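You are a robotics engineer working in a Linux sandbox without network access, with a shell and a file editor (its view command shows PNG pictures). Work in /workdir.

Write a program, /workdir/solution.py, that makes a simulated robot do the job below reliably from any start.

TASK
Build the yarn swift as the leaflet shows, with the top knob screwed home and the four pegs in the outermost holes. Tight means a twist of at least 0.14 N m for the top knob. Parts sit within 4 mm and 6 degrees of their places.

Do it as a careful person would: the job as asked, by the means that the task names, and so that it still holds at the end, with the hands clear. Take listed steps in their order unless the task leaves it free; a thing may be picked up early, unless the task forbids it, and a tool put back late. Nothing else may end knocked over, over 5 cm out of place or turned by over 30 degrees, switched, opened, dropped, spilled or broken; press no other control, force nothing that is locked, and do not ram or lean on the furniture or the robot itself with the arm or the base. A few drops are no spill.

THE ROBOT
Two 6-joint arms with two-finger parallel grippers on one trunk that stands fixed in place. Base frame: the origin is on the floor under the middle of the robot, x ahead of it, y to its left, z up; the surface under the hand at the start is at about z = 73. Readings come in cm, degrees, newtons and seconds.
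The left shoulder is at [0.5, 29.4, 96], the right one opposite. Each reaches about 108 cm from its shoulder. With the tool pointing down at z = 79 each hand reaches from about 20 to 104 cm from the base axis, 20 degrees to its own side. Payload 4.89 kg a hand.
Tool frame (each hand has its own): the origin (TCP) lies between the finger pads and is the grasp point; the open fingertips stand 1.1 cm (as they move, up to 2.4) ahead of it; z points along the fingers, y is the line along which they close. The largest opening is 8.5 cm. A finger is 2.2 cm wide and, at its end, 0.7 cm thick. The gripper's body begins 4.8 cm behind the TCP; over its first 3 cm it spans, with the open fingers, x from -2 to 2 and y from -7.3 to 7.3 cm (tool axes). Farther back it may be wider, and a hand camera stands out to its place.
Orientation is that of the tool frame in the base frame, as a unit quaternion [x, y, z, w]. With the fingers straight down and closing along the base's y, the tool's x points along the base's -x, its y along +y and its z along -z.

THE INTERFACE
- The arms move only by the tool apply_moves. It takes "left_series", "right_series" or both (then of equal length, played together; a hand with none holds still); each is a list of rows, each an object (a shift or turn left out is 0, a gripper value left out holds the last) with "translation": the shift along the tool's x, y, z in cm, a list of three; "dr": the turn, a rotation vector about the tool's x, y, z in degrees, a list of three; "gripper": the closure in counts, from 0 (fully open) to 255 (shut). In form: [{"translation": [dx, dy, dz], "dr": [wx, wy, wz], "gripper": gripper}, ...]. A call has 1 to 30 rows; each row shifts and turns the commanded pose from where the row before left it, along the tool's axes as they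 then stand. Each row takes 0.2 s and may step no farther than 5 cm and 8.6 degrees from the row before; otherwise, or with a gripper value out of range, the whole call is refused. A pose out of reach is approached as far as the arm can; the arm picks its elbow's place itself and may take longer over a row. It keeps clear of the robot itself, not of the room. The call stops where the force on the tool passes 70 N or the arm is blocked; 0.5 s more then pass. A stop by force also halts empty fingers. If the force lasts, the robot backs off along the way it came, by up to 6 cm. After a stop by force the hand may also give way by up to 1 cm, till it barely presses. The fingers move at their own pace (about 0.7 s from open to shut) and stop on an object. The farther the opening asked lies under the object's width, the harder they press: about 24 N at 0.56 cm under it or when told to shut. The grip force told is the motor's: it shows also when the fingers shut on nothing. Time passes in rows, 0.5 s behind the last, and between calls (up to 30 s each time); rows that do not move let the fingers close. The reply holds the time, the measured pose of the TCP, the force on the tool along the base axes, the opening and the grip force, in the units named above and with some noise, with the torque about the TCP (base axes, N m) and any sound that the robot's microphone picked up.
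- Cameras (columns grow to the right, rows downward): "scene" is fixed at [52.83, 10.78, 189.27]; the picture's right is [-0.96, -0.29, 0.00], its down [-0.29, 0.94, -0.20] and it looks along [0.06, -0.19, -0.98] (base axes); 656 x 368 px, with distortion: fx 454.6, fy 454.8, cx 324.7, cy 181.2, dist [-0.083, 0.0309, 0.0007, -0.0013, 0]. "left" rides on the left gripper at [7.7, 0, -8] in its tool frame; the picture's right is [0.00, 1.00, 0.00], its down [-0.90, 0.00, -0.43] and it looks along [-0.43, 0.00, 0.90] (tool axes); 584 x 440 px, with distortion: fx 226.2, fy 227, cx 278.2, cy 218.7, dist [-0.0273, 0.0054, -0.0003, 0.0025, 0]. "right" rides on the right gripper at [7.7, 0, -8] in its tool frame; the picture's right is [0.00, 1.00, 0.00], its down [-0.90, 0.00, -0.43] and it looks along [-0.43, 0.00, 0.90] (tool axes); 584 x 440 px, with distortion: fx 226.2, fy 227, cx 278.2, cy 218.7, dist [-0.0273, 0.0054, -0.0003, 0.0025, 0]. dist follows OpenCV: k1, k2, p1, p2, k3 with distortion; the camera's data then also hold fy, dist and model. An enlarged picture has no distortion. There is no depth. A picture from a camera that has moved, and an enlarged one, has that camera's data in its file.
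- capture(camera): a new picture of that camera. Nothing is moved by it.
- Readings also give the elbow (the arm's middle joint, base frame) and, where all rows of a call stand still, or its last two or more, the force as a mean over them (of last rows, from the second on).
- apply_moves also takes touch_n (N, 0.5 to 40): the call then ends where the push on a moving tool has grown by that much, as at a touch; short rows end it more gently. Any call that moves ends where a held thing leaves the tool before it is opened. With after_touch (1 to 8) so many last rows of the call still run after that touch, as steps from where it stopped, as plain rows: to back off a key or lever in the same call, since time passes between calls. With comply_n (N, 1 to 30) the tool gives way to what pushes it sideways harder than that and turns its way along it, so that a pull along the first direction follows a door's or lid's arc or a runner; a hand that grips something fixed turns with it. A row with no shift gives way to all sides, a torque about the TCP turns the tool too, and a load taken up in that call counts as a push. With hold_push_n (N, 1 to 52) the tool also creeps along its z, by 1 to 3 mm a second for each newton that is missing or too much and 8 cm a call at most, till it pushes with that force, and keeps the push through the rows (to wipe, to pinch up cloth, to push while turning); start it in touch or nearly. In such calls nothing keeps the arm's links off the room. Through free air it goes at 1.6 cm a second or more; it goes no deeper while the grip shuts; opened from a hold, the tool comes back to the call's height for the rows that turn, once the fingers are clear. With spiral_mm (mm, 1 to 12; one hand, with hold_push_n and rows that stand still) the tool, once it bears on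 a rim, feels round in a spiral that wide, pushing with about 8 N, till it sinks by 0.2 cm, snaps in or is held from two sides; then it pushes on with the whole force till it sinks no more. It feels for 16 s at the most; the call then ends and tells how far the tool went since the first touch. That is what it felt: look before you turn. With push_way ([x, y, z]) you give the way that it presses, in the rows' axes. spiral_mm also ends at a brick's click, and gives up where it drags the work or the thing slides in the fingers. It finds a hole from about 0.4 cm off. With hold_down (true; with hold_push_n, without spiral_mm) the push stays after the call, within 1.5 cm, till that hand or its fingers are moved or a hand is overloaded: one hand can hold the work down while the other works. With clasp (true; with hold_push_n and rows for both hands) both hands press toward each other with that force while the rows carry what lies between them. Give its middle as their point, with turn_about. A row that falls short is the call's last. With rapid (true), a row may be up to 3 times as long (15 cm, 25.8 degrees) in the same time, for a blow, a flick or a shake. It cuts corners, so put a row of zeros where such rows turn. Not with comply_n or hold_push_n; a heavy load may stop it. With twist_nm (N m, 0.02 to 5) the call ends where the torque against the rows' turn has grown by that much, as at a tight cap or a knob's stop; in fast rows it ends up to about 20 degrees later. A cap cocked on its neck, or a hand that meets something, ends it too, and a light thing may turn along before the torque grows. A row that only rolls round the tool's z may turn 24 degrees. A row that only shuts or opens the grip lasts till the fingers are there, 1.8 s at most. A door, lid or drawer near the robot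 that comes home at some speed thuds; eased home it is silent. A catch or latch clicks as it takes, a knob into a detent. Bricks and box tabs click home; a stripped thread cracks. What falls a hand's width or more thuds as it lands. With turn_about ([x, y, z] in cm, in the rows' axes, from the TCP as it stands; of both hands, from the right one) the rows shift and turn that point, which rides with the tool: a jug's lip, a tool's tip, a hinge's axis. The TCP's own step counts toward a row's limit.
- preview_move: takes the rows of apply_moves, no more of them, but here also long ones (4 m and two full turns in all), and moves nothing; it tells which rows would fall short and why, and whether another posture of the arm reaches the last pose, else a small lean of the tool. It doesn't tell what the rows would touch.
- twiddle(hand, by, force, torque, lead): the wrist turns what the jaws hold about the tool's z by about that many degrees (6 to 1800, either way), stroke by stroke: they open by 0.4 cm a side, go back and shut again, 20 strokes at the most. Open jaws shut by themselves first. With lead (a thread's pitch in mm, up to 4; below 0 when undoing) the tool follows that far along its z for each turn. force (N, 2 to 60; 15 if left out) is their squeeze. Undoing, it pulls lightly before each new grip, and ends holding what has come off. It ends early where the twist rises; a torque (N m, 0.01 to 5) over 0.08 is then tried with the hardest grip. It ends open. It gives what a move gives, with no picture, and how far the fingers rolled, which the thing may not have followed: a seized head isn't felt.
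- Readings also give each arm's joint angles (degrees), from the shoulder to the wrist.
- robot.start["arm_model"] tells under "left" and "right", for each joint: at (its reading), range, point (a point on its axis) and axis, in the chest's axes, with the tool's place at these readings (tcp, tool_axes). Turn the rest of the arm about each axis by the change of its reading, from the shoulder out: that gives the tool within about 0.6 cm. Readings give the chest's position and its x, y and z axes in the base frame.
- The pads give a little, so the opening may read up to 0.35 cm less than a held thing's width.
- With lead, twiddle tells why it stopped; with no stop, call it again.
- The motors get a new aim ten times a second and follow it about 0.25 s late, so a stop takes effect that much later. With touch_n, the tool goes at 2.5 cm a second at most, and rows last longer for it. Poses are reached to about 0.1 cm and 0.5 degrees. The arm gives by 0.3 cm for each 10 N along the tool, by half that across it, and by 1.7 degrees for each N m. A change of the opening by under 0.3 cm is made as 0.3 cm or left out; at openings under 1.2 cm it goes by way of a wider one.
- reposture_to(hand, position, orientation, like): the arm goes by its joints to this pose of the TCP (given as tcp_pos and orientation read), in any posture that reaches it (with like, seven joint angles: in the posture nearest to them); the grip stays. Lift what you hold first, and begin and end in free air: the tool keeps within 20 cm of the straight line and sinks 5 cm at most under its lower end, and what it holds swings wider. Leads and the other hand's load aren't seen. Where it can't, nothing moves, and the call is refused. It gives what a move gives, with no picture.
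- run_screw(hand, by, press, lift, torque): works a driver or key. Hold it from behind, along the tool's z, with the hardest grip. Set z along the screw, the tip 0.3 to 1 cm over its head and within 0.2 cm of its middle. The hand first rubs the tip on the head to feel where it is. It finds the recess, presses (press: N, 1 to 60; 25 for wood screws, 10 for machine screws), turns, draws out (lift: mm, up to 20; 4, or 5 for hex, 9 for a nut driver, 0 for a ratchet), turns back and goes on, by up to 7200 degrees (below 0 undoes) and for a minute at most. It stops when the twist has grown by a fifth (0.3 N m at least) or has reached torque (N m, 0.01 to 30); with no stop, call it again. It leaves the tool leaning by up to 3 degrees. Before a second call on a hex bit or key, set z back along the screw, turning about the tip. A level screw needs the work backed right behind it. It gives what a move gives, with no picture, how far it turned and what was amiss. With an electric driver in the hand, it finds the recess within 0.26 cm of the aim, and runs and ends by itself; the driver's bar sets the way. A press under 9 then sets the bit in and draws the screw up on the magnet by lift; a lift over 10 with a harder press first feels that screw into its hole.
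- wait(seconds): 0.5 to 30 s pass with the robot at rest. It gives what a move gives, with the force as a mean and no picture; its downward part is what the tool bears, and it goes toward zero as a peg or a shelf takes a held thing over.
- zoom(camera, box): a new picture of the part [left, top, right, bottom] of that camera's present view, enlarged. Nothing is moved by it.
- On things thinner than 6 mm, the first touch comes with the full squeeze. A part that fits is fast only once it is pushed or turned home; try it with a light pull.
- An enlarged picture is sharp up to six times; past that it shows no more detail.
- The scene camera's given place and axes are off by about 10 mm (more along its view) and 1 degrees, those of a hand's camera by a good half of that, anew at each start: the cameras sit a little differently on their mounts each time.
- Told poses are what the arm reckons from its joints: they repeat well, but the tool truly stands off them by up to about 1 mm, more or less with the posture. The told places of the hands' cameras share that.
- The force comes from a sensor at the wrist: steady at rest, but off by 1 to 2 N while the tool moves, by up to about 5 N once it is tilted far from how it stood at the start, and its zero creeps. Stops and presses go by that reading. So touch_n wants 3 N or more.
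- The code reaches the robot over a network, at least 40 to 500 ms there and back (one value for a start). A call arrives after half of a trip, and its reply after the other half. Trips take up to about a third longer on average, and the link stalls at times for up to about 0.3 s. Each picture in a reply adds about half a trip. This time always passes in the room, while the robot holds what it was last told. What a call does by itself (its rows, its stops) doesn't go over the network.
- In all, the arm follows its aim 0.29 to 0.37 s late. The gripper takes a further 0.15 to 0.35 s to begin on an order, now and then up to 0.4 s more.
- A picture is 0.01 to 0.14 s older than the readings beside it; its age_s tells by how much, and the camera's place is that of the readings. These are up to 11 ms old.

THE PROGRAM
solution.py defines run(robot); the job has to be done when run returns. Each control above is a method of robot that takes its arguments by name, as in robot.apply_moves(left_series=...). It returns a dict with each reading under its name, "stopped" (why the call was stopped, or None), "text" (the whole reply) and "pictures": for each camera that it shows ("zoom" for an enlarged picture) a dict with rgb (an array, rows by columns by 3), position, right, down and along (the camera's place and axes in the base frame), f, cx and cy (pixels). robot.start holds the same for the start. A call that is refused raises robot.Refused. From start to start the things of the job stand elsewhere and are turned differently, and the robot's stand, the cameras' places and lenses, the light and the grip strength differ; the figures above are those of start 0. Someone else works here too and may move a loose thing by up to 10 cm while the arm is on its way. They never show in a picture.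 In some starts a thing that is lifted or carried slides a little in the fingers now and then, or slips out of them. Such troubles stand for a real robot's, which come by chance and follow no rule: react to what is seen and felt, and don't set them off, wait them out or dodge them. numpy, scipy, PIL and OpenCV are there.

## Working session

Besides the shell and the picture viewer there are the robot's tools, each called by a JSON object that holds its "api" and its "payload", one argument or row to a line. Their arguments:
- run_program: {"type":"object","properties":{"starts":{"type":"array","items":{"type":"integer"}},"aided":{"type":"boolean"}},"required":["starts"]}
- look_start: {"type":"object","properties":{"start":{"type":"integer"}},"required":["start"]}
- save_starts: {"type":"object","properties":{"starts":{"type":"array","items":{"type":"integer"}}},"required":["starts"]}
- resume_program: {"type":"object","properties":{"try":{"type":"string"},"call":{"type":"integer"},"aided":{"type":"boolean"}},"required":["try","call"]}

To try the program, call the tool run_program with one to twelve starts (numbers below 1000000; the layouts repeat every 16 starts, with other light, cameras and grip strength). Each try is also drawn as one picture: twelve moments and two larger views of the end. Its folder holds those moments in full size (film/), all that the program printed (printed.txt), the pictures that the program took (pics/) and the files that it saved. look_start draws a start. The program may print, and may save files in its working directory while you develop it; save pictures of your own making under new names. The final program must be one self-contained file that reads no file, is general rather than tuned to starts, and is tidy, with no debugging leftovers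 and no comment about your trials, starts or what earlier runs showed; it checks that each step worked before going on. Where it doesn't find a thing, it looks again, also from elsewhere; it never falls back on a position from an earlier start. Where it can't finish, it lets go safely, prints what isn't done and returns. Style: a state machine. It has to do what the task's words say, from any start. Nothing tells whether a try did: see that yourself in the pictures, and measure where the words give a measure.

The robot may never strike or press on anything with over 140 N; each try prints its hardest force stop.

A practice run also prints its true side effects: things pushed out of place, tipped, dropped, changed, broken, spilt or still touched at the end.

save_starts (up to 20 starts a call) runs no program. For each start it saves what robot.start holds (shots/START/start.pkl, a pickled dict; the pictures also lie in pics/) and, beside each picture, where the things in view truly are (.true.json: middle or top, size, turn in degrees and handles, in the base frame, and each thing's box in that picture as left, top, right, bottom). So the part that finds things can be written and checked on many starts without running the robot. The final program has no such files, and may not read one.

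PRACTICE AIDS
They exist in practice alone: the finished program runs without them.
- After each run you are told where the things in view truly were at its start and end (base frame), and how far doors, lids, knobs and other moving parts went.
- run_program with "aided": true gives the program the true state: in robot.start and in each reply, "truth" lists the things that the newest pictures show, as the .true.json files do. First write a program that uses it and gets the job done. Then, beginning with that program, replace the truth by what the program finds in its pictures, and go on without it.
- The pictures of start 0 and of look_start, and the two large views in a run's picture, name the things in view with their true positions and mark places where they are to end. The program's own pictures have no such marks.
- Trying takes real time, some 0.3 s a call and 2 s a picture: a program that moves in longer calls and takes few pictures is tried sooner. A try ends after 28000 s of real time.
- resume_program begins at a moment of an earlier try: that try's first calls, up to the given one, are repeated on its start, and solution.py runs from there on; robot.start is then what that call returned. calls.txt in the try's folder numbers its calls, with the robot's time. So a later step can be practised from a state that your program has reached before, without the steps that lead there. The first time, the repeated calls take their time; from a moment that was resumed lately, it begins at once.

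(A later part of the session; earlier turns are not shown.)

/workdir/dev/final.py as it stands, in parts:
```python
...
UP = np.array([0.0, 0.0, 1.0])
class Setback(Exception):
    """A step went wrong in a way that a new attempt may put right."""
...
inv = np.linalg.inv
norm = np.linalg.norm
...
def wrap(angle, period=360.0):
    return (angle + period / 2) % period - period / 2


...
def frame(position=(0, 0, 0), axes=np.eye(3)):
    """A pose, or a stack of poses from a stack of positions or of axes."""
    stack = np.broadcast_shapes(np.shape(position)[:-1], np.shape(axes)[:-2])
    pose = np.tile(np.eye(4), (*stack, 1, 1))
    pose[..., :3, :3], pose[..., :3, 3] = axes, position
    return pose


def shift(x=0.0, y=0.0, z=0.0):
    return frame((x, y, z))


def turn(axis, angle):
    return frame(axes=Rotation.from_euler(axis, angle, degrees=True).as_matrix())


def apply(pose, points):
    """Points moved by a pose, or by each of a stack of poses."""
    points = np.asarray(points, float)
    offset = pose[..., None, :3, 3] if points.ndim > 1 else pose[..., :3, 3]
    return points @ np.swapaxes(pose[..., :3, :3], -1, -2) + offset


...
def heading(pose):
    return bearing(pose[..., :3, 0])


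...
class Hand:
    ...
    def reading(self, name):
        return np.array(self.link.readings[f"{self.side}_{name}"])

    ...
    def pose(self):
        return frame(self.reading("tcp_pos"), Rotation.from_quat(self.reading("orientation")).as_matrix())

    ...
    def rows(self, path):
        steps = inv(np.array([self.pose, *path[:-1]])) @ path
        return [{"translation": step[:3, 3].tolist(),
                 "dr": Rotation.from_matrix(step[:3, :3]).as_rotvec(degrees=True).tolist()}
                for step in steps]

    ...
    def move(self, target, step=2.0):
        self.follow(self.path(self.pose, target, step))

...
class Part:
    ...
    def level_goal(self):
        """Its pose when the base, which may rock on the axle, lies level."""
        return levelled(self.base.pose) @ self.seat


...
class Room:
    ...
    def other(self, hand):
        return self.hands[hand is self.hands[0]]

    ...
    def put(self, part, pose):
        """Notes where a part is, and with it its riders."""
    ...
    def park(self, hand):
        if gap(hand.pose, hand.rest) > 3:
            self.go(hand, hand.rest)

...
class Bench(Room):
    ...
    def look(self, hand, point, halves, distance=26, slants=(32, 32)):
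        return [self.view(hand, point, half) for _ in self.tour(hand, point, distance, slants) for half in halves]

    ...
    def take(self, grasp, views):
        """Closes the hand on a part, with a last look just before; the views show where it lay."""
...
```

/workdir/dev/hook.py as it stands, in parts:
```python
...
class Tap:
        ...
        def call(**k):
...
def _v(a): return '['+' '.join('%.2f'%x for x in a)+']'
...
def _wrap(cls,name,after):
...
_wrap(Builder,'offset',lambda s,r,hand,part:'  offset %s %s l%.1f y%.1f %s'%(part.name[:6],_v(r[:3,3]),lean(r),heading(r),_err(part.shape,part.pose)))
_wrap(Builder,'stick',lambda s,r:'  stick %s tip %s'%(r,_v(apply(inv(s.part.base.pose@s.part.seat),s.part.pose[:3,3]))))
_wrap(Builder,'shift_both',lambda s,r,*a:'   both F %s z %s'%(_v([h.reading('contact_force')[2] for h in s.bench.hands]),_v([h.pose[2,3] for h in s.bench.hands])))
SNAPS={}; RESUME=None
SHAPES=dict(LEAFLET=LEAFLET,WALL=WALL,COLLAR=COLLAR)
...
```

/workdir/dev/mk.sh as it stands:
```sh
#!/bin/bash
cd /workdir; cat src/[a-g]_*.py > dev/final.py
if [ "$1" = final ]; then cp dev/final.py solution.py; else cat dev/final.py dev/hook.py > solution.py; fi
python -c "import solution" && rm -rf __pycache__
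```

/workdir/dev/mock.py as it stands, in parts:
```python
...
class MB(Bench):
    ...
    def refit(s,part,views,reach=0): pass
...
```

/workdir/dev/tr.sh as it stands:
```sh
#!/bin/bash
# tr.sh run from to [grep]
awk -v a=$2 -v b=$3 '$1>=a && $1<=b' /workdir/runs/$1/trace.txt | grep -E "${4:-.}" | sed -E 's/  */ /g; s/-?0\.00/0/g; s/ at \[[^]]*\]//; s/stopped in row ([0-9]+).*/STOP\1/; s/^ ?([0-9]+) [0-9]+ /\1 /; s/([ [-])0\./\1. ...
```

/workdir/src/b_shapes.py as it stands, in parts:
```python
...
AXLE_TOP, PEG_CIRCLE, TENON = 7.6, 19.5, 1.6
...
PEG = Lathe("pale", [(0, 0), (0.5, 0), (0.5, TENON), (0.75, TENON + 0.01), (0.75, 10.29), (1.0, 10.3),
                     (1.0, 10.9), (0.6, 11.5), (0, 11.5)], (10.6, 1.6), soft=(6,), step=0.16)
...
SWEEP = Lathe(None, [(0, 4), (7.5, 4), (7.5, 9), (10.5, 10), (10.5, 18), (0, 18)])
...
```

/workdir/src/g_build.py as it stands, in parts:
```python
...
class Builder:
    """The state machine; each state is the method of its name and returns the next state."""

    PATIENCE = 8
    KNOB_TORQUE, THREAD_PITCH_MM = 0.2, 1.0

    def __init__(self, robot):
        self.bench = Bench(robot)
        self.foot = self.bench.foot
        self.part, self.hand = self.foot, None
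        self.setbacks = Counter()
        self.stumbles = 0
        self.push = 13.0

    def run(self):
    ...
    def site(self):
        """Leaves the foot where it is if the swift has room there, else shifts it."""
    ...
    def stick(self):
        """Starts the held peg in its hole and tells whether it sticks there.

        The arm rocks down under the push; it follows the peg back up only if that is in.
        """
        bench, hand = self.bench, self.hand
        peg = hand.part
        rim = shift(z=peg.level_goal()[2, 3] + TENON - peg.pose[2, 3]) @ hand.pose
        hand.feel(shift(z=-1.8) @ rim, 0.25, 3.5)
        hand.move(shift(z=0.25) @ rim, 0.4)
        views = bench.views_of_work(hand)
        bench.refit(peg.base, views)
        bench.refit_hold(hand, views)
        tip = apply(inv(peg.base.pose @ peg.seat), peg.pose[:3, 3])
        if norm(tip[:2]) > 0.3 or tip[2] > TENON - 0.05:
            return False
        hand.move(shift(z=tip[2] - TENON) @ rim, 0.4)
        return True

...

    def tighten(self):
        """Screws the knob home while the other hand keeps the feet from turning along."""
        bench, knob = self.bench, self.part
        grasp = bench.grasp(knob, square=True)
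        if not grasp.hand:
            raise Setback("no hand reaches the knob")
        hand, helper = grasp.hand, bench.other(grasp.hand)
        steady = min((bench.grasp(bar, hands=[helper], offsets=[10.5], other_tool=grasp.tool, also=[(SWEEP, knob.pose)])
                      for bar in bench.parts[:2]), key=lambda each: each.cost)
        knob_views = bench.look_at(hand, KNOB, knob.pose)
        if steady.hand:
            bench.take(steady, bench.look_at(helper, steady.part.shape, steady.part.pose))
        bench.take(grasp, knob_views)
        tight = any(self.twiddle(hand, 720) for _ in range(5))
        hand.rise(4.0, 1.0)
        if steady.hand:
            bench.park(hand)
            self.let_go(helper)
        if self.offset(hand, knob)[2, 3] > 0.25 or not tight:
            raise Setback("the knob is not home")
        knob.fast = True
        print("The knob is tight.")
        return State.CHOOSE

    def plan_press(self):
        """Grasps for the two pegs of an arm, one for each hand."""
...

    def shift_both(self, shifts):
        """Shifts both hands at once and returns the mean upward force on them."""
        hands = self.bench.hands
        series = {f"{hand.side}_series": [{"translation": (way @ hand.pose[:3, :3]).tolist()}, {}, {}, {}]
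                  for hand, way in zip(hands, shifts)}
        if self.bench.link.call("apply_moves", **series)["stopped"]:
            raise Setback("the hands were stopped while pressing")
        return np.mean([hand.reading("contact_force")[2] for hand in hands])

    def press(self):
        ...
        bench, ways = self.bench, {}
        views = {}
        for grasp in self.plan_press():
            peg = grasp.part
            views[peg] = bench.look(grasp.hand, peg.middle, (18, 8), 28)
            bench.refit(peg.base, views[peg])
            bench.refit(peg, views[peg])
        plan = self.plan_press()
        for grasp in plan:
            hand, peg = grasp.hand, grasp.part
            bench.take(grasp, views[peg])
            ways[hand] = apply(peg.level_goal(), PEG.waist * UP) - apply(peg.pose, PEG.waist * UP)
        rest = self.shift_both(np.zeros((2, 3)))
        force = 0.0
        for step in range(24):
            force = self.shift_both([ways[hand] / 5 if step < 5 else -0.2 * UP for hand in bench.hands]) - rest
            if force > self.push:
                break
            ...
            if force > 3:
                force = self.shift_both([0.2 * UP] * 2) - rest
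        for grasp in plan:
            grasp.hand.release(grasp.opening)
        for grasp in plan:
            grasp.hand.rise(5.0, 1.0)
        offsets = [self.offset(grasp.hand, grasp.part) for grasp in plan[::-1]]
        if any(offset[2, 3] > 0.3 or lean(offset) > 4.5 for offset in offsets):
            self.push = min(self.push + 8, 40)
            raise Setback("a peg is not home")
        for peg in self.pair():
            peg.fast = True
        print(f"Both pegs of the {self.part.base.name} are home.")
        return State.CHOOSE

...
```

```bash
cd /workdir && cat src/c_vision.py; ls; ls runs 2>/dev/null | tail -20
```

```text
# ---------------------------------------------------------------- pictures

GREEN = (-0.19, 0.16)


class View:
    """A picture without distortion, the pose of its camera, and the grippers that show in it."""

    def __init__(self, picture, mount=np.eye(4), blockers=()):
        axes = np.column_stack([picture[name] for name in ("right", "down", "along")])
        self.pose = frame(picture["position"], Rotation.from_matrix(axes).as_matrix()) @ mount
        self.focal = picture["f"]
        self.centre = np.array([picture["cx"], picture["cy"]])
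        self.size = np.array(picture["rgb"].shape[1::-1])
        self.blockers = list(blockers)
        self.tones = np.log(cv2.GaussianBlur(picture["rgb"].astype(np.float32), (0, 0), 0.9) + 12)

    def remounted(self, correction):
        view = copy(self)
        view.pose = self.pose @ correction
        return view

    def project(self, points):
        """The pixels and depths of points."""
        local = apply(inv(self.pose), points)
        depth = np.maximum(local[..., 2:], 0.5)
        return self.centre + self.focal * local[..., :2] / depth, depth[..., 0]

    def shows(self, pixels, margin=4):
        return ((pixels > margin) & (pixels < self.size - 1 - margin)).all(-1)

    def sample(self, image, pixels):
        whole = np.clip(np.rint(pixels), 0, self.size - 1).astype(int)
        return image[whole[..., 1], whole[..., 0]]

    def edge_pixels(self, points, ways):
        """Where points on edges appear, the edges' normals there, and the cm per pixel."""
        pixels, depth = self.project(points)
        along = unit(self.project(points + 0.01 * ways)[0] - pixels)
        return pixels, along[..., ::-1] * [1, -1], depth / self.focal

    def hides(self, points, things):
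        """Which points lie behind one of the things or behind a gripper."""
        rays = self.pose[:3, 3] - points
        lengths, ways = norm(rays, axis=1) - 3, unit(rays)
        hidden = np.zeros(len(points), bool)
        for limit, group in ((-0.03, things), (0.1, self.blockers)):
            for shape, pose in group:
                starts, local_ways = apply(inv(pose), points), ways @ pose[:3, :3]
                index = np.flatnonzero(~hidden)
                travel = np.full(len(index), 0.15)
                for _ in range(24):
                    distance = shape.distance(starts[index] + local_ways[index] * travel[:, None])
                    hidden[index[distance < limit]] = True
                    travel = travel + np.maximum(distance, 0.2)
                    going = (distance >= limit) & (travel < lengths[index])
                    index, travel = index[going], travel[going]
                    if len(index) == 0:
                        break
        return hidden

    @cached_property
    def colours(self):
        """A mask for each colour, judged against the table's green to undo the colour cast."""
        hue = -np.diff(self.tones, axis=2)
        table = hue[(hue[..., 1] - hue[..., 0] > 0.22) & (hue[..., 0] < -0.04) & (hue[..., 1] > 0)]
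        red, yellow = np.moveaxis(hue - (np.median(table, 0) if len(table) > 2000 else GREEN), 2, 0)
        paper = (red > 0.1) & (red < 0.3) & (yellow < 0.05)
        light = self.tones.mean(2)
        ink = cv2.morphologyEx(light, cv2.MORPH_BLACKHAT, np.ones((9, 9), np.uint8)) > 0.15
        return {"green": (red < 0.09) & (np.abs(yellow) < 0.11),
                "red": red > 0.44,
                "pale": (red > 0.2) & (red < 0.52) & (yellow > 0.05) & (yellow < 0.4),
                "brass": (red > 0.2) & (red < 0.5) & (yellow > 0.36),
                "paper": paper,
                "print": (cv2.blur(1.0 * ink, (15, 15)) > 0.05) & (cv2.blur(1.0 * paper, (15, 15)) > 0.3)}

    def has(self, colour, points, unseen=False):
        """Which points appear in that colour; those outside the picture count as unseen says."""
        pixels = self.project(points)[0]
        return np.where(self.shows(pixels), self.sample(self.colours[colour], pixels), unseen)

    @cached_property
    def crisp_edges(self):
        """Per pixel, the doubled direction of a sharp edge; soft shadows count for little."""
        dx, dy = (cv2.Sobel(self.tones, -1, *order, scale=1 / 8) for order in ((1, 0), (0, 1)))
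        strength = np.sqrt((dx * dx + dy * dy).sum(2))
        scale = strength ** 2 + (1.5 * cv2.blur(strength, (13, 13))) ** 2 + 0.012 ** 2
        return np.dstack([(dx * dx - dy * dy).sum(2) / scale, 2 * (dx * dy).sum(2) / scale])

    def nearest_edges(self, pixels, normals, reach):
        """The offset along each normal, in pixels, of the likeliest edge, and its clearness."""
        offsets = np.arange(-int(reach) - 7, int(reach) + 8)
        across = pixels[:, None] + normals[:, None] * offsets[:, None]
        along = (normals[:, ::-1] * [1, -1])[:, None]
        profile = np.mean([cv2.remap(self.tones, (across + k * along).astype(np.float32), None,
                                     cv2.INTER_LINEAR, borderMode=cv2.BORDER_REPLICATE)
                           for k in (-3, -1.5, 0, 1.5, 3)], 0)
        slope = norm(np.gradient(profile, axis=1), axis=2)
        ridge = slope - cv2.blur(slope, (11, 1))
        before, here, after = slope[:, 5:-7], slope[:, 6:-6], slope[:, 7:-5]
        clear = np.maximum(ridge[:, 6:-6] - 0.002, 0) * (here >= before) * (here > after)
        clear /= clear + 0.006
        best = np.argmax(clear * np.exp(-(offsets[6:-6] / reach) ** 2), 1)
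        before, here, after, clear = (v[np.arange(len(best)), best] for v in (before, here, after, clear))
        nudge = 0.5 * (before - after) / np.minimum(before - 2 * here + after, -1e-6)
        return offsets[6:-6][best] + np.clip(nudge, -0.5, 0.5), clear


# ---------------------------------------------------------------- fitting shapes to pictures

# How far a guess may be off, along and about the shape's own axes.
FREE = (2.0, 2.0, 2.0, 20.0, 20.0, 20.0)
FLAT = (2.0, 2.0, 0.5, 0.1, 0.1, 20.0)
ROCKING = (2.0, 2.0, 0.05, 1.0, 3.0, 10.0)
PINCHED = (1.0, 0.3, 1.0, 0.5, 10.0, 0.5)
GOOD = 0.5


@dataclass
class Fit:
    """A shape's pose; marks tells for each view which edge points were sought and how they matched."""
    shape: Shape
    pose: np.ndarray
    mount: np.ndarray = field(default_factory=frame)
    marks: list = field(default_factory=list)

    def match(self, within=np.inf):
        matches = np.concatenate([[]] + [match[np.abs(own[:, 0]) < within] for own, match in self.marks])
        return matches.sum() / (len(matches) + 10)

    @property
    def quality(self):
        return self.match()

    @property
    def likeness(self):
        """The quality, with weight on the middle, where one bar differs from its mate."""
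        return (self.match() + self.match(2.6)) / 2


def small_move(step):
    return frame(step[:3], Rotation.from_rotvec(step[3:]).as_matrix())


def visible_edges(shape, pose, view, things):
    edges = shape.fine
    index = np.flatnonzero(edges.facing(apply(inv(pose), view.pose[:3, 3])))
    index = index[view.shows(view.project(apply(pose, edges.point[index]))[0])]
    return index[~view.hides(apply(pose, edges.point[index]), [(shape, pose), *things])]


def fit(shape, guess, views, things=(), spread=FREE, reach=0.4, calibrate=False):
    """Moves a shape from a guess until its edges lie on those of the views.

    Edges are sought as far as reach at first, and the things may hide some.
    With calibrate, the views' common camera mount is corrected as well.
    """
    middle = shift(z=shape.height / 2)
    stiffness = 1 / np.square([*spread[:3], *np.radians(spread[3:]),
                               *[1.0 if calibrate else 1e-5] * 3, *[0.02 if calibrate else 1e-6] * 3])
    result, total = Fit(shape, guess), np.zeros(12)
    for round_, shrink in enumerate((1, 1, 0.7, 0.5, 0.35, 0.25, 0.15, 0.1, 0.0, 0.0)):
        if round_ % 3 == 0:
            indices = [visible_edges(shape, result.pose, view, things) for view in views]
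        matrix, target = np.diag(stiffness), -stiffness * total
        result.marks = []
        for view, index in zip(views, indices):
            if len(index) == 0:
                continue
            own = shape.fine.point[index]
            points = apply(result.pose, own)
            pixels, normals, size = view.edge_pixels(points, shape.fine.way[index] @ result.pose[:3, :3].T)
            span = max(reach * shrink / np.median(size), 0.05 / np.median(size), 2.5)
            offset, clear = view.nearest_edges(pixels, normals, span)
            local = apply(inv(view.pose), points)
            slope = np.column_stack([normals, -(normals * local[:, :2]).sum(1) / local[:, 2]])
            own_slope = slope @ view.pose[:3, :3].T @ result.pose[:3, :3]
            jacobian = np.hstack([own_slope, np.cross(own - middle[:3, 3], own_slope),
                                  -slope, -np.cross(local, slope)])
            weight = clear / (1 + (2.5 * offset / span) ** 2) / (0.03 + size) ** 2
            weight *= min(1, 80 / len(index))
            matrix += jacobian.T @ (weight[:, None] * jacobian)
            target += jacobian.T @ (weight * offset * size)
            result.marks.append((own, clear * np.exp(-0.5 * (offset / (0.7 + 0.02 / size)) ** 2)))
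        step = np.linalg.solve(matrix, target)
        total += step
        result.pose = result.pose @ middle @ small_move(step[:6]) @ inv(middle)
        if calibrate:
            result.mount = result.mount @ small_move(step[6:])
            views = [view.remounted(small_move(step[6:])) for view in views]
    return result


def best_fit(fits):
    return max(fits, key=lambda result: result.likeness, default=Fit(None, None))


# ---------------------------------------------------------------- finding shapes in pictures

SURFACES = TABLE + np.array([0.0, 0.8, 1.6])


def edge_scores(shape, poses, view, blur):
    """For each pose, how well the view's edges, blurred by so many cm, follow the shape's."""
    edges = shape.coarse
    sigma = max(1.0, blur * view.focal / np.median(view.project(poses[:, :3, 3])[1]))
    evidence = cv2.GaussianBlur(view.crisp_edges, (0, 0), min(sigma, 30)) * sigma
    scores = []
    for chunk in np.array_split(poses, len(poses) // 1500 + 1):
        eyes = np.einsum("nji,nj->ni", chunk[:, :3, :3], view.pose[:3, 3] - chunk[:, :3, 3])
        owner, index = np.nonzero(edges.facing(eyes))
        axes = chunk[owner, :3, :3]
        points = np.einsum("nij,nj->ni", axes, edges.point[index]) + chunk[owner, :3, 3]
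        pixels, normals, _ = view.edge_pixels(points, np.einsum("nij,nj->ni", axes, edges.way[index]))
        (nx, ny), (a, b) = normals.T, view.sample(evidence, pixels).T
        value = np.minimum(a * (nx * nx - ny * ny) + b * 2 * nx * ny, 0.8) * view.shows(pixels)
        scores.append(np.bincount(owner, value, len(chunk)) / (np.bincount(owner, None, len(chunk)) + 1))
    return np.concatenate(scores)


def tipped(shape, angle, height):
    return shift(z=height) @ turn("y", angle) @ shift(z=-shape.height / 2)


def lying(shape):
    """The pose of a turned part on its side."""
    return tipped(shape, 88, 0.85) if shape is PEG else tipped(shape, 76 if shape is KNOB else 90, shape.radius)


def stances(shape, upset):
    """The ways in which a shape may rest on a surface; with upset, those after a fall as well."""
    def around(count, angle=360):
        return turn("z", np.linspace(0, angle, count, endpoint=False))

    if isinstance(shape, Bar):
        return around(60, 180)
    ways = [around(1)]
    if upset and shape is PEG:
        ways += [around(60) @ lying(shape)]
    elif upset:
        ways += [around(8) @ tipped(shape, 22, shape.height / 2 + 0.3), around(16) @ lying(shape)]
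    if upset and shape is KNOB:
        ways += [around(1) @ tipped(shape, 180, shape.height / 2)]
    return np.vstack(ways)


def spots_around(centre, radius, step, heights=SURFACES):
    offsets = np.arange(-radius, radius + 1e-6, step)
    return lattice(centre[0] + offsets, centre[1] + offsets, heights)


def likely_poses(shape, views, spots, count, upset=False, apart=True):
    """The poses over the spots that suit the views' colours and edges best, the best first.

    They differ in place or, if they need not lie apart, in stance.
    """
    ways, poses = stances(shape, upset), []
    for way in ways:
        probes = spots[:, None] + apply(way, shape.probes)
        agreed = np.all([view.has(shape.colour, probes, True).mean(1) > 0.6 for view in views], 0)
        seen = sum(view.has(shape.colour, probes[agreed]).mean(1) for view in views) > 0.6
        poses.append(frame(spots[agreed][seen]) @ way)
    poses = np.vstack(poses)
    if len(poses) == 0:
        return []
    scores = sum(edge_scores(shape, poses, view, shape.blur) for view in views)
    middles, axes = apply(poses, shape.height / 2 * UP), poses[:, :3, 2]
    best = []
    while len(best) < count and scores.max() > 0:
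        index = np.argmax(scores)
        best.append(poses[index])
        near = norm(middles - middles[index], axis=1) < min(shape.radius, 3.0) + 0.7
        scores[near & (apart | (axes @ axes[index] > 0.95))] = 0
    return best


def home_in(shape, guess, views, things=(), reach=0.6):
    """Fits a shape from a rough guess, which may have slid along it if it is long."""
    pose = fit(shape, guess, views, things, reach=reach).pose
    if shape.extent > 5:
        along = UP if shape is PEG else np.array([1.0, 0.0, 0.0])
        poses = pose @ frame(np.outer(np.arange(-6, 6, 0.15), along))
        pose = poses[np.argmax(sum(edge_scores(shape, poses, view, 0.12) for view in views))]
    return fit(shape, pose, views, things, reach=reach / 2)




def find_leaflet(views, spots):
    """The pose of the printed sheet that stands on one of the spots and faces the robot."""
    places, yaws = lattice(np.arange(len(spots)), np.arange(-60, 61, 4)).T
    spots = spots[places.astype(int)]
    poses = level(spots, bearing(spots) - 90 + yaws)
    tests = (("paper", LEAFLET.margin), ("green", LEAFLET.surround), ("print", LEAFLET.print))
    scores = np.array([np.prod([view.has(colour, apply(poses, points)).mean(1)
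                                for colour, points in tests], 0) for view in views])
    best = np.argmax((scores ** 2).sum(0))
    if scores[:, best].max() < 0.2:
        raise Setback("the leaflet is not to be seen")
    view = views[np.argmax(scores[:, best])]
    return levelled(fit(LEAFLET, poses[best], [view], spread=(4, 4, 1, 1, 1, 10), reach=3).pose)
dev
pics
runs
shots
solution.py
src
start0
009_start13
009_start14
009_start15
009_start2
009_start3
009_start4
009_start5
009_start6
009_start8
010_start0
011_start0
013_start0
013_start13
013_start4
014_start0
015_start0
015_start13
015_start4
015_start8
016_start0
```

```bash
cd /workdir && dev/tr.sh 016_start0 0 1000 | head -150
```

```text
5 refit peg in q0.71 y-24 l0.0 E[.07 -.05 .16] tl0
8 apply l z89.02 F[.5, .2, .2] w3.64 
10 refit peg in q0.73 y-27 l0.0 E[.08 -.05 .17] tl0
15 apply l z85.48 F[.5, .9, .0] w3.64 
20 took peg in left ang [119.90 0 0] w1.95
23 hold peg in q0.74 y120 l0.4 E[-.02 .04 .07] tl0 in [-.12 .04 11.42]
23 PICK peg in the lower arm -> PLACE
26 hold peg in q0.79 y116 l0.3 E[.04 .09 .25] tl0 in [-.07 .04 11.30]
26 refit lower q0.74 y115 l0.5 E[.01 0 .06] tl0 dy-.5
29 hold peg in q0.82 y116 l0.3 E[.01 .08 .29] tl0 in [-.08 .03 11.27]
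29 refit lower q0.73 y115 l0.3 E[.01 .02 .05] tl0 dy-.5
31 hold peg in q0.82 y116 l0.3 E[.01 .08 .19] tl0 in [-.08 .03 11.27]
31 refit lower q0.72 y115 l0.3 E[.01 .02 .04] tl0 dy-.5
34 hold peg in q0.82 y116 l0.3 E[-.01 .10 .17] tl1 in [-.08 .02 11.32]
34 refit lower q0.75 y115 l0.3 E[0 .05 .03] tl0 dy-.4
35 apply l z89.42 F[.5, -.1, 1.5] w1.95 STOP10
38 refit lower q0.76 y115 l2.7 E[.01 -.01 .05] tl2 dy-.1
38 hold peg in q0.81 y116 l0.2 E[.03 .06 .22] tl1 in [-.18 -.01 11.30]
39 stick True tip [-.13 -.09 -.01]
41 PLACE peg in the lower arm -> CHECK
47 refit lower q0.69 y115 l0.1 E[.04 .05 .06] tl0 dy-.4
47 offset peg in [0 .01 .80] l1.4 y-.0 y113 l1.3 E[.08 .06 .08] tl1
47 > The peg in the lower arm is on.
47 CHECK peg in the lower arm -> CHOOSE
52 refit peg in q0.66 y17 l0.2 E[-.06 .03 .21] tl0
55 apply r z89.07 F[.2, -.4, .2] w3.64 
60 refit peg in q0.68 y32 l0.1 E[-.06 .03 .23] tl0
62 apply r z85.62 F[-.2, -.2, .4] w3.64 
67 took peg in right ang [164.94 .07 .36] w1.95
70 hold peg in q0.64 y165 l0.5 E[-.01 .06 .12] tl0 in [-.04 .01 11.36]
70 PICK peg in the lower arm -> PLACE
73 hold peg in q0.80 y160 l0.2 E[-.04 .03 .26] tl0 in [-.01 .04 11.28]
73 refit lower q0.70 y115 l0.3 E[.04 .06 .05] tl0 dy-.3
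75 hold peg in q0.79 y160 l0.2 E[-.05 .03 .26] tl0 in [-.01 .04 11.28]
75 refit lower q0.69 y115 l0.4 E[.03 .06 .06] tl0 dy-.2
78 hold peg in q0.82 y160 l0.2 E[-.05 .02 .26] tl0 in [0 .04 11.28]
78 refit lower q0.69 y115 l0.3 E[.03 .07 .07] tl0 dy-.3
81 hold peg in q0.83 y160 l0.2 E[.02 0 .25] tl0 in [-.01 0 11.29]
81 refit lower q0.69 y115 l0.2 E[.02 .05 .06] tl0 dy-.3
84 hold peg in q0.82 y160 l0.3 E[-.02 .09 .27] tl1 in [-.02 0 11.26]
84 refit lower q0.69 y115 l0.2 E[.03 .06 .07] tl0 dy-.3
85 apply r z89.83 F[.6, -.3, 2.3] w1.95 STOP11
88 refit lower q0.70 y115 l1.0 E[.03 .08 .08] tl1 dy-.2
88 hold peg in q0.82 y160 l0.1 E[-.01 .09 .31] tl1 in [-.08 .02 11.26]
89 stick True tip [-.01 .01 1.13]
91 PLACE peg in the lower arm -> CHECK
97 refit lower q0.75 y115 l0.8 E[.02 .05 .03] tl0 dy-.2
97 offset peg in [0 0 1.29] l1.2 y-.0 y157 l0.5 E[.04 .03 .14] tl1
97 > The peg in the lower arm is on.
97 CHECK peg in the lower arm -> CHOOSE
104 refit lower q0.75 y115 l0.4 E[.02 -.03 -.01] tl0 dy-.3
104 refit peg in q0.83 y104 l1.5 E[.06 -.02 .07] tl2
111 refit lower q0.71 y115 l0.7 E[.02 .03 .04] tl0 dy-.3
111 refit peg in q0.77 y164 l0.6 E[0 .02 .25] tl1
116 refit peg in q0.84 y86 l1.5 E[.05 -.01 .08] tl2
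121 apply l z90.40 F[.4, .4, .0] w3.72 
126 took peg in left ang [164.93 .85 -1.16] w1.92
132 refit peg in q0.78 y174 l0.6 E[.01 .01 .26] tl1
134 apply r z90.87 F[.5, -.3, .3] w3.72 
139 took peg in right ang [-165.41 .43 -.29] w1.95
140 both F [-.20 .30] z [90.36 90.92]
141 both F [3.80 4.90] z [90.36 90.86]
142 both F [3.70 4.80] z [90.26 90.62]
143 both F [4.20 5.40] z [90.06 90.40]
144 both F [6.00 8.50] z [89.97 90.25]
145 both F [7.60 10.80] z [89.94 90.15]
146 both F [10.20 12.50] z [89.83 90.09]
147 both F [10.80 12.60] z [89.68 89.91]
148 both F [13.10 13.00] z [89.55 89.71]
149 both F [15.80 14.70] z [89.47 89.58]
150 both F [11.40 10.40] z [89.46 89.59]
151 both F [7.50 6.90] z [89.48 89.57]
152 both F [3.90 2.90] z [89.47 89.59]
153 both F [.80 0] z [89.50 89.57]
164 refit lower q0.73 y114 l0.8 E[-.01 .09 .03] tl0 dy0.4
164 offset peg in [-.01 -.01 -.02] l1.5 y-.0 y160 l0.8 E[.04 .03 .14] tl1
171 refit lower q0.72 y114 l0.4 E[.01 .05 .03] tl0 dy0.4
171 offset peg in [.02 .03 -.06] l0.6 y-.0 y151 l0.1 E[.02 -.02 .12] tl0
171 > Both pegs of the lower arm are home.
171 PRESS peg in the lower arm -> CHOOSE
175 refit peg in q0.66 y-4 l0.1 E[-.02 -.02 .14] tl0
178 apply l z88.96 F[.8, .4, .3] w3.59 
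183 refit peg in q0.68 y-2 l0.1 E[-.01 -.01 .17] tl0
185 apply l z85.48 F[.5, 1.1, .7] w3.59 
190 took peg in left ang [119.90 -.06 .10] w1.95
193 hold peg in q0.70 y120 l0.7 E[-.07 .08 .16] tl0 in [0 -.02 11.31]
193 PICK peg in the upper arm -> PLACE
196 hold peg in q0.83 y115 l0.1 E[-.06 .04 .22] tl1 in [.04 -.01 11.30]
196 refit upper q0.73 y-155 l0.6 E[0 .06 .03] tl0 dy-89.2
198 hold peg in q0.82 y115 l0.1 E[-.06 .05 .23] tl1 in [.04 -.01 11.29]
198 refit upper q0.73 y-155 l0.5 E[0 .06 .04] tl0 dy-89.3
201 hold peg in q0.83 y115 l0.1 E[.01 .09 .21] tl1 in [.02 -.02 11.29]
201 refit upper q0.74 y-155 l0.4 E[.01 .03 .03] tl0 dy-89.3
202 apply l z89.76 F[.0, .9, 1.8] w1.95 STOP10
205 refit upper q0.79 y-155 l1.2 E[-.02 .04 .04] tl0 dy89.8
205 hold peg in q0.82 y115 l0.3 E[-.01 .13 .30] tl1 in [.02 -.03 11.23]
206 stick True tip [.01 -.05 1.04]
208 PLACE peg in the upper arm -> CHECK
214 refit upper q0.72 y-155 l2.2 E[.01 .03 .04] tl0 dy89.7
214 offset peg in [0 -.01 1.22] l0.7 y-.0 y123 l2.1 E[.04 .03 .06] tl2
214 > The peg in the upper arm is on.
214 CHECK peg in the upper arm -> CHOOSE
218 refit peg in q0.70 y9 l0.1 E[-.03 -.04 .15] tl0
221 apply l z88.94 F[-.4, 1.0, -.1] w3.72 
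226 refit peg in q0.69 y4 l0.1 E[-.02 -.03 .14] tl0
231 apply l z85.53 F[-.2, .7, .4] w3.72 
236 took peg in left ang [120.11 -10.45 .21] w1.95
239 hold peg in q0.64 y120 l0.8 E[-.08 .04 .14] tl0 in [1.99 0 11.18]
239 PICK peg in the upper arm -> PLACE
243 hold peg in q0.66 y160 l0.5 E[-.07 .08 .20] tl1 in [1.99 .03 11.14]
243 refit upper q0.75 y-155 l2.1 E[-.03 .07 .04] tl0 dy89.6
246 hold peg in q0.68 y160 l0.1 E[-.04 .05 .19] tl1 in [1.95 .01 11.16]
246 refit upper q0.73 y-155 l2.0 E[-.03 .07 .04] tl0 dy89.6
248 hold peg in q0.71 y160 l0.2 E[-.08 .07 .23] tl1 in [1.96 .01 11.11]
248 refit upper q0.72 y-155 l2.1 E[-.04 .07 .04] tl0 dy89.6
251 hold peg in q0.71 y160 l0.1 E[-.03 .01 .20] tl1 in [1.97 0 11.17]
251 refit upper q0.74 y-155 l2.2 E[-.05 .06 .04] tl0 dy89.6
254 hold peg in q0.70 y160 l0.1 E[-.06 .07 .16] tl1 in [1.99 .01 11.21]
254 refit upper q0.74 y-155 l2.2 E[-.06 .08 .04] tl0 dy89.6
255 apply l z89.86 F[1.7, 1.1, 1.5] w1.95 STOP13
258 refit upper q0.76 y-156 l1.5 E[-.03 .03 .04] tl179 dy-.6
258 hold peg in q0.71 y160 l0.4 E[-.03 .09 .20] tl0 in [1.87 .06 11.23]
259 stick True tip [-.08 .02 .86]
261 PLACE peg in the upper arm -> CHECK
267 refit upper q0.73 y-156 l0.7 E[0 .04 .03] tl180 dy-.7
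267 offset peg in [.02 .01 1.29] l1.1 y0.0 y157 l0.8 E[.02 -.02 .07] tl1
267 > The peg in the upper arm is on.
267 CHECK peg in the upper arm -> CHOOSE
273 refit upper q0.76 y-156 l1.0 E[0 .04 .03] tl180 dy-.7
273 refit peg in q0.72 y168 l0.7 E[.02 -.03 .05] tl1
280 refit upper q0.68 y-155 l0.5 E[.07 .04 .03] tl0 dy89.5
280 refit peg in q0.76 y117 l0.8 E[.06 -.02 .20] tl1
288 refit peg in q0.72 y153 l0.7 E[.02 -.02 .06] tl1
292 apply l z90.72 F[.6, .8, .2] w3.72 
297 took peg in left ang [165.24 -9.15 .09] w1.92
304 refit peg in q0.74 y159 l0.8 E[.06 0 .08] tl1
309 apply r z90.75 F[.5, -.9, .1] w3.59 
314 took peg in right ang [-150.09 .04 -.72] w1.92
315 both F [.70 .30] z [90.78 90.67]
316 both F [4.20 4.80] z [90.74 90.65]
317 both F [5.60 6.30] z [90.63 90.50]
318 both F [7.90 8.30] z [90.49 90.31]
319 both F [9.30 9.80] z [90.40 90.14]
320 both F [9.30 10] z [90.20 89.93]
321 both F [9.90 9.80] z [89.99 89.74]
322 both F [10.20 9.70] z [89.79 89.51]
323 both F [10.20 10.60] z [89.59 89.43]
324 both F [12.10 13.40] z [89.55 89.33]
325 both F [15.20 17.20] z [89.54 89.29]
326 both F [13.00 13.40] z [89.52 89.30]
```

```bash
cd /workdir && cat dev/mock.py | head -120; cat dev/both.sh; grep -n "TIGHT\|took\|twid" runs/015_start13/trace.txt | tail -12 | cut -c1-150
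```

```text
import sys,os
exec(open('/workdir/dev/vt.py').read())
for f in sorted(glob.glob('/workdir/src/[d-g]_*.py')): exec(compile(open(f).read(),f,'exec'))
class Fake:
    class Refused(Exception): pass
    def __init__(s,n):
        s.start=pickle.load(open(f'/workdir/shots/{n}/start.pkl','rb')); s.r=dict(s.start); s.t=0; s.calls=0; s.pics=0; s.turns=0
    def apply_moves(s,left_series=None,right_series=None,**k):
        r=dict(s.r); s.calls+=1
        for side,rows in (('left',left_series),('right',right_series)):
            if not rows: continue
            T=frame(r[side+'_tcp_pos'],Rotation.from_quat(r[side+'_orientation']).as_matrix())
            assert len(rows)<=30
            for row in rows:
                d=np.array(row.get('translation',[0,0,0.])); w=np.array(row.get('dr',[0,0,0.]))
                if norm(d)>5 or norm(w)>8.6: raise s.Refused(f'{d} {w}')
                T=T@frame(d,Rotation.from_rotvec(w,degrees=True).as_matrix())
                if 'gripper' in row:
                    o=max(8.53-0.0335*row['gripper'],0)
                    if row['gripper']>250:
                        p=min((p for p in s.b.parts if p.pose is not None),key=lambda p:p.shape.distance(apply(inv(p.pose),T[:3,3]))); o=p.shape.width-.1
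                    r[side+'_grip_width']=o
            r[side+'_tcp_pos']=T[:3,3].tolist(); r[side+'_orientation']=Rotation.from_matrix(T[:3,:3]).as_quat().tolist()
            r[side+'_contact_force']=[0,0,max(0,(83.8+10.6-5.75-.3-T[2,3])*14)]
        s.t+=.2*len(left_series or right_series)+.9
        r['stopped']=None; s.r=r; return r
    def twiddle(s,hand,**k):
        s.turns+=k['by']; s.t+=k['by']/12; r=dict(s.r); r['stopped']='rose to the torque' if s.turns>2000 else ''; r[hand+'_grip_width']=4.4; s.r=r; return r
class MB(Bench):
    def view(s,*a): s.link.robot.pics+=1; s.link.robot.t+=.6; return None
    def take_overview(s): s.overview=[View(p) for p in start_pics(s.n).values()]
    def calibrate(s,h): h.calibrated=True
    def map_bare_table(s,hand):
        s.bare=s.inside(s.table,CELLS)>2
        s.bare&=LEAFLET.distance(apply(inv(s.fixtures[0][1]),CELLS+UP))>2
        for t in LAY[s.n%16]:
            if t['name'] in('parts board','swift arm'): s.bare&=box_distance(apply(inv(level(t['centre'],t['yaw'])),CELLS*[1,1,0]+UP*t['centre'][2]),np.zeros(3),np.array(t['size'])/2)>(0 if t['name']!='swift arm' else 2)
    def search(s):
        arms=[LOWER_ARM,UPPER_ARM]
        for t in LAY[s.n%16]:
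            sh={'swift foot':FOOT,'cross foot':CROSS,'spacer':SPACER,'brass washer':WASHER,'top knob':KNOB,'yarn peg':PEG}.get(t['name'])
            if t['name']=='swift arm': sh=arms[t['tilt']>90]; t=dict(t,tilt=0)
            if sh and s.missing(sh):
                P=level(t['centre'],t['yaw'])@turn('z',90*FLIP*(t['tilt']>5))@turn('y',t['tilt'])@shift(z=-t['size'][2]/2)
                if 5<t['tilt'] and sh.extent<5:
                    bd=min((u for u in LAY[s.n%16] if u['name']=='parts board'),key=lambda u:norm(np.subtract(u['centre'],t['centre']))); Bp=level(bd['centre'],bd['yaw']); q=apply(inv(Bp),np.array(t['centre']))
                    dirn=bd['yaw']+((0 if q[0]>0 else 180) if abs(q[0])-8.5>abs(q[1])-16 else (90 if q[1]>0 else -90))
                    P=level(t['centre'],dirn)@turn('y',t['tilt'])@shift(z=-t['size'][2]/2)
                if sh is FOOT: P[2,3]=73
                s.put(s.missing(sh)[0],P)
        if s.missing(): print('missing',[p.name for p in s.missing()]); raise SystemExit
    def refit(s,part,views,reach=0): pass
    def refit_hold(s,hand,views): pass
class MBuilder(Builder):
    def offset(s,hand,part):
        s.bench.look(hand,part.goal()[:3,3]+min(part.shape.height/2,3)*UP,(18,7),27,(40,40))
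        part.pose=spun_like(part.shape,part.base.pose@part.seat,part.pose); return np.eye(4)
    def lower(s):
        h=s.hand; h.feel(shift(z=h.part.level_goal()[2,3]-h.part.pose[2,3])@h.pose,.3); return True
    stick=lower
    def pick(s):
        st=Builder.pick(s); h=s.hand
        s.log.append('%s:%s%s p%d s%d'%(s.part.name[:3],h.side[0].upper(),'' if st is State.PLACE else '*',tool_angles(h.pose)[1],slant(h.pose))); return st
    def site(s):
        a=s.foot.pose.copy(); f=None; st=Builder.site(s); s.log.append('site %.0f/%.0f fault %.1f->%.1f'%(gap(a,s.foot.pose),wrap(heading(a)-heading(s.foot.pose)),*s.bench.site_faults(np.array([a,s.foot.pose])))); return st
_print=print
def print(*a,**k):
    if str(a[0]).startswith(('The ','Both')) and 'built' not in a[0]: return
    _print(*a,**k)
FLIP=int(os.environ.get('FLIP',0))
for n in [int(a) for a in sys.argv[1:]]:
    r=Fake(n); B=MBuilder(r); B.bench=b=MB(r); b.n=n; B.foot=B.part=b.foot; r.b=b; B.log=[]; B.PATIENCE=2
    t0=time.time(); print('==',n)
    try: B.run()
    except SystemExit: pass
    print('  ','; '.join(B.log)); print('   sim %.0fs calls %d pics %d cpu %.0fs'%(r.t,r.calls,r.pics,time.time()-t0))
#!/bin/bash
# usage: both.sh script args...
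export OMP_NUM_THREADS=1 OPENBLAS_NUM_THREADS=1
S=$1; shift; A=(); B=(); i=0
for x in "$@"; do if (( i % 2 == 0 )); then A+=($x); else B+=($x); fi; i=$((i+1)); done
python $S "${A[@]}" > /workdir/dev/o_a.txt 2>&1 &
python $S "${B[@]}" > /workdir/dev/o_b.txt 2>&1
wait; cat /workdir/dev/o_a.txt /workdir/dev/o_b.txt
19: 124   258   took foot left ang [-140.99 -0.07 0.15] w4.00
29: 155   311   took cross  left ang [175.30 0.05 -1.15] w4.00
50: 201   384   took spacer left ang [145.85 -18.61 -10.74] w3.36
71: 241   454   took washer left ang [105.04 -11.91 1.58] w3.19
94: 298   535   took lower  left ang [-175.07 0.11 -0.00] w2.99
121: 361   619   took upper  left ang [-175.30 -0.24 -0.22] w2.99
145: 412   692   took knob left ang [140.44 19.80 -5.05] w3.57
157: 428   751    twidd l z83.72 F[-0.5, 0.2, 0.4] w5.19 
166: 452   786   took knob left ang [-149.73 0.31 0.27] w3.57
167: 453   842    twidd l z83.36 F[0.1, 0.2, 0.4] w5.19 
168: 454   897    twidd l z83.08 F[-0.1, -0.1, 0.5] w5.28 
169: 455   927    twidd l z83.06 F[-0.6, 0.7, -0.2] w5.19 the twist at the wrist rose to the torqu
```

```bash
cd /workdir && python - <<'EOF'
import re
p='src/g_build.py'; s=open(p).read()
s=s.replace("""        if norm(tip[:2]) > 0.3 or tip[2] > TENON - 0.05:
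            return False
        hand.move(shift(z=tip[2] - TENON) @ rim, 0.4)
""","""        if norm(tip[:2]) > 0.3 or tip[2] > TENON:
            return False
        hand.move(shift(z=max(tip[2] - TENON, -0.7)) @ rim, 0.4)
""")
a=s.index("    def tighten(self):"); b=s.index("        knob_views = bench.look_at")
s=s[:a]+'''    def plan_tighten(self):
        """A grasp for the knob and, if the other hand has room, one that steadies a foot."""
        bench, knob, plans = self.bench, self.part, []
        for hand in bench.hands:
            grasp = bench.grasp(knob, hands=[hand], square=True)
            for bar in bench.parts[:2] if grasp.hand else ():
                plans.append((grasp, bench.grasp(bar, hands=[bench.other(hand)], offsets=(9.5, 11.0),
                                                 other_tool=grasp.tool, also=[(SWEEP, knob.pose)])))
        if not plans:
            raise Setback("no hand reaches the knob")
        return min(plans, key=lambda plan: plan[0].cost + min(plan[1].cost, 100))

    def tighten(self):
        """Screws the knob home while the other hand keeps the feet from turning along."""
        bench, knob = self.bench, self.part
        grasp, steady = self.plan_tighten()
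        hand, helper = grasp.hand, steady.hand
'''+s[b:]
s=s.replace("""        if steady.hand:
            bench.take(steady""","""        if helper:
            bench.take(steady""").replace("""        if steady.hand:
            bench.park(hand)""","""        if helper:
            bench.park(hand)""")
a=s.index("    def shift_both(self"); b=s.index("        for grasp in plan:\n            grasp.hand.release")
s=s[:a]+'''    def move_both(self, changes):
        """Moves both hands at once and returns the mean upward force on them."""
        hands = self.bench.hands
        series = {f"{hand.side}_series": hand.rows([change @ hand.pose]) + [{}] * 3
                  for hand, change in zip(hands, changes)}
        if self.bench.link.call("apply_moves", **series)["stopped"]:
            raise Setback("the hands were stopped at the pegs")
        return np.mean([hand.reading("contact_force")[2] for hand in hands])

    def push_home(self):
        """Pushes the two held pegs down, harder while they are short of their seats, and eases off."""
        hands, waist = self.bench.hands, PEG.waist * UP
        ways = np.array([apply(hand.part.level_goal(), waist) - apply(hand.part.pose, waist) for hand in hands])
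        seats = [hand.pose[2, 3] + way[2] for hand, way in zip(hands, ways)]
        rest = self.move_both([frame()] * 2)
        for step in range(24):
            force = self.move_both(frame(ways / 5) if step < 5 else [shift(z=-0.2)] * 2) - rest
            short = max(hand.pose[2, 3] - seat for hand, seat in zip(hands, seats))
            if force > (self.push if short < 0.3 else self.HARDEST_PUSH):
                break
        for _ in range(20):
            if force > 3:
                force = self.move_both([shift(z=0.2)] * 2) - rest

    def square_arms(self):
        """Turns the arms, by the two held pegs, back to where the leaflet shows them."""
        arm = self.part.base
        drift = wrap(heading(self.foot.pose) + 45 - heading(arm.pose), 90)
        centre = frame(arm.pose[:3, 3])
        step = centre @ turn("z", 2 * np.sign(drift)) @ inv(centre)
        for _ in range(min(int(abs(drift) / 2), 7)):
            self.move_both([step] * 2)
            self.bench.put(arm, step @ arm.pose)

    def press(self):
        """Pushes an arm's two pegs home at once, so that each holds the arm against the other."""
        bench, views = self.bench, {}
        for grasp in self.plan_press():
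            peg = grasp.part
            views[peg] = bench.look(grasp.hand, peg.middle, (18, 8), 28)
            bench.refit(peg.base, views[peg])
            bench.refit(peg, views[peg])
        plan = self.plan_press()
        for grasp in plan:
            bench.take(grasp, views[grasp.part])
        self.push_home()
        if all(part.placed for part in bench.parts):
            self.square_arms()
'''+s[b:]
s=s.replace("self.push = min(self.push + 8, 40)","self.push = min(self.push + 10, self.HARDEST_PUSH)").replace("self.push = 13.0","self.push = 18.0")
s=s.replace("    KNOB_TORQUE, THREAD_PITCH_MM = 0.2, 1.0\n","    KNOB_TORQUE, THREAD_PITCH_MM = 0.2, 1.0\n    HARDEST_PUSH = 40.0\n")
open(p,'w').write(s)

p='dev/hook.py'; s=open(p).read()
s=s.replace("_wrap(Builder,'shift_both'","_wrap(Builder,'move_both'")
s=s.replace("'  stick %s tip %s'%(r,_v(apply(inv(s.part.base.pose@s.part.seat),s.part.pose[:3,3])))","'  stick %s tip %s'%(r,_v((lambda t:t*[1,1,.5]+[0,0,(.25+TENON)/2] if r else t)(apply(inv(s.part.base.pose@s.part.seat),s.part.pose[:3,3]))))")
s=s.replace("SNAPS={}","_wrap(Builder,'plan_tighten',lambda s,r:'  tighten %s %.1f helper %.1f'%(r[0].hand.side,r[0].cost,r[1].cost))\nSNAPS={}")
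open(p,'w').write(s)

p='dev/mock.py'; s=open(p).read()
s=s.replace("    def site(s):","    def plan_tighten(s):\n        r=Builder.plan_tighten(s); s.log.append('TIGHT %s %.1f/%.1f'%(r[0].hand.side[0],r[0].cost,r[1].cost)); return r\n    def site(s):")
open(p,'w').write(s)
EOF
dev/mk.sh; time dev/both.sh dev/mock.py 0 1 2 3 4 5 6 7 8 9 10 11 12 13 14 15 | sed -E 's/(peg|cro|spa|was|low|upp|kno):([LR]\*?) p-?[0-9]+ s([0-9]+)/\1\2\3/g'
```

```text
== 0
The yarn swift is built.
   site 3/10 fault 8.8->0.0; croL0; spaL19; wasL9; lowL9; uppL19; knoR0; TIGHT r 0.3/5.1; pegR0; pegL0; pegL9; pegR0
   sim 1247s calls 347 pics 201 cpu 37s
== 2
The yarn swift is built.
   site 4/15 fault 8.6->0.0; croL0; spaR20; wasL9; lowL0; uppL9; knoR*12; knoL0; TIGHT l 0.3/5.1; pegL0; pegL10; pegL0; pegL0
   sim 1274s calls 358 pics 206 cpu 34s
== 4
The yarn swift is built.
   site 2/5 fault 3.3->0.0; croL0; spaL9; wasL9; lowL0; uppL10; knoR0; TIGHT r 0.3/5.1; pegR0; pegL0; pegL0; pegR0
   sim 1226s calls 344 pics 201 cpu 36s
== 6
The yarn swift is built.
   site 9/20 fault 12.5->0.0; croL0; spaR20; wasL9; lowL0; uppL10; knoR*20; knoR0; TIGHT r 0.2/5.1; pegL0; pegL0; pegL0; pegL10
   sim 1273s calls 360 pics 206 cpu 36s
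== 8
The yarn swift is built.
   site 8/-10 fault 10.6->0.0; croL0; spaL10; wasL9; lowL9; uppL9; knoR*21; knoR0; TIGHT r 0.3/5.1; pegL0; pegL0; pegL20; pegL0
   sim 1275s calls 359 pics 206 cpu 37s
== 10
The yarn swift is built.
   site 2/20 fault 8.0->0.0; croR0; spaR0; wasL9; lowL0; uppL10; knoR0; TIGHT r 0.3/5.1; pegR0; pegL0; pegL0; pegR0
   sim 1217s calls 344 pics 201 cpu 35s
== 12
The yarn swift is built.
   site 3/0 fault 2.1->0.0; croL2; spaL0; wasL9; lowL0; uppL9; knoR0; TIGHT r 0.2/5.2; pegL9; pegL0; pegL0; pegR0
   sim 1216s calls 343 pics 201 cpu 30s
== 14
The yarn swift is built.
   site 0/0 fault 0.0->0.0; croR5; spaR16; wasL9; lowL0; uppL10; knoL0; TIGHT r 0.3/5.1; pegL0; pegR19; pegR0; pegL0
   sim 1214s calls 330 pics 198 cpu 26s
== 1
The yarn swift is built.
   site 6/0 fault 4.3->0.0; croR0; spaR20; wasR9; lowL0; uppL0; knoR0; TIGHT r 0.2/5.1; pegL0; pegR0; pegR0; pegR9
   sim 1245s calls 347 pics 201 cpu 28s
== 3
The yarn swift is built.
   site 3/10 fault 4.9->0.0; croL0; spaL9; wasL9; lowL0; uppL9; knoR0; TIGHT r 0.3/5.2; pegL0; pegL0; pegL0; pegL0
   sim 1227s calls 343 pics 201 cpu 34s
== 5
The yarn swift is built.
   site 7/-20 fault 7.7->0.0; croL0; spaL13; wasL9; lowL0; uppL0; knoR0; TIGHT r 0.2/5.1; pegL0; pegL0; pegL0; pegL0
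   sim 1225s calls 343 pics 201 cpu 30s
== 7
The yarn swift is built.
   site 0/-5 fault 1.7->0.0; croR0; spaL9; wasL9; lowL0; uppL0; knoR0; TIGHT r 0.2/5.1; pegR9; pegL0; pegR0; pegR9
   sim 1233s calls 344 pics 201 cpu 28s
== 9
The yarn swift is built.
   site 4/0 fault 3.6->0.0; croR0; spaR0; wasL9; lowL0; uppL0; knoR0; TIGHT r 0.2/5.1; pegR0; pegR0; pegL10; pegR0
   sim 1236s calls 346 pics 201 cpu 31s
== 11
The yarn swift is built.
   site 14/-25 fault 7.4->0.0; croL0; spaR9; wasL9; lowL9; uppL19; knoR0; TIGHT r 0.3/5.2; pegL0; pegL0; pegR19; pegR0
   sim 1244s calls 348 pics 201 cpu 31s
== 13
The yarn swift is built.
   site 4/-15 fault 8.5->0.0; croL0; spaL21; wasL9; lowL0; uppL0; knoL21; TIGHT l 0.2/inf; pegL0; pegL0; pegL0; pegL9
   sim 1168s calls 326 pics 198 cpu 17s
== 15
The yarn swift is built.
   site 0/0 fault 0.0->0.0; croR0; spaR9; wasL9; lowL19; uppL0; knoR0; TIGHT r 0.3/5.1; pegR0; pegL0; pegR0; pegR0
   sim 1204s calls 328 pics 198 cpu 33s
real	4m31.407s
user	8m13.817s
sys	0m4.682s
```

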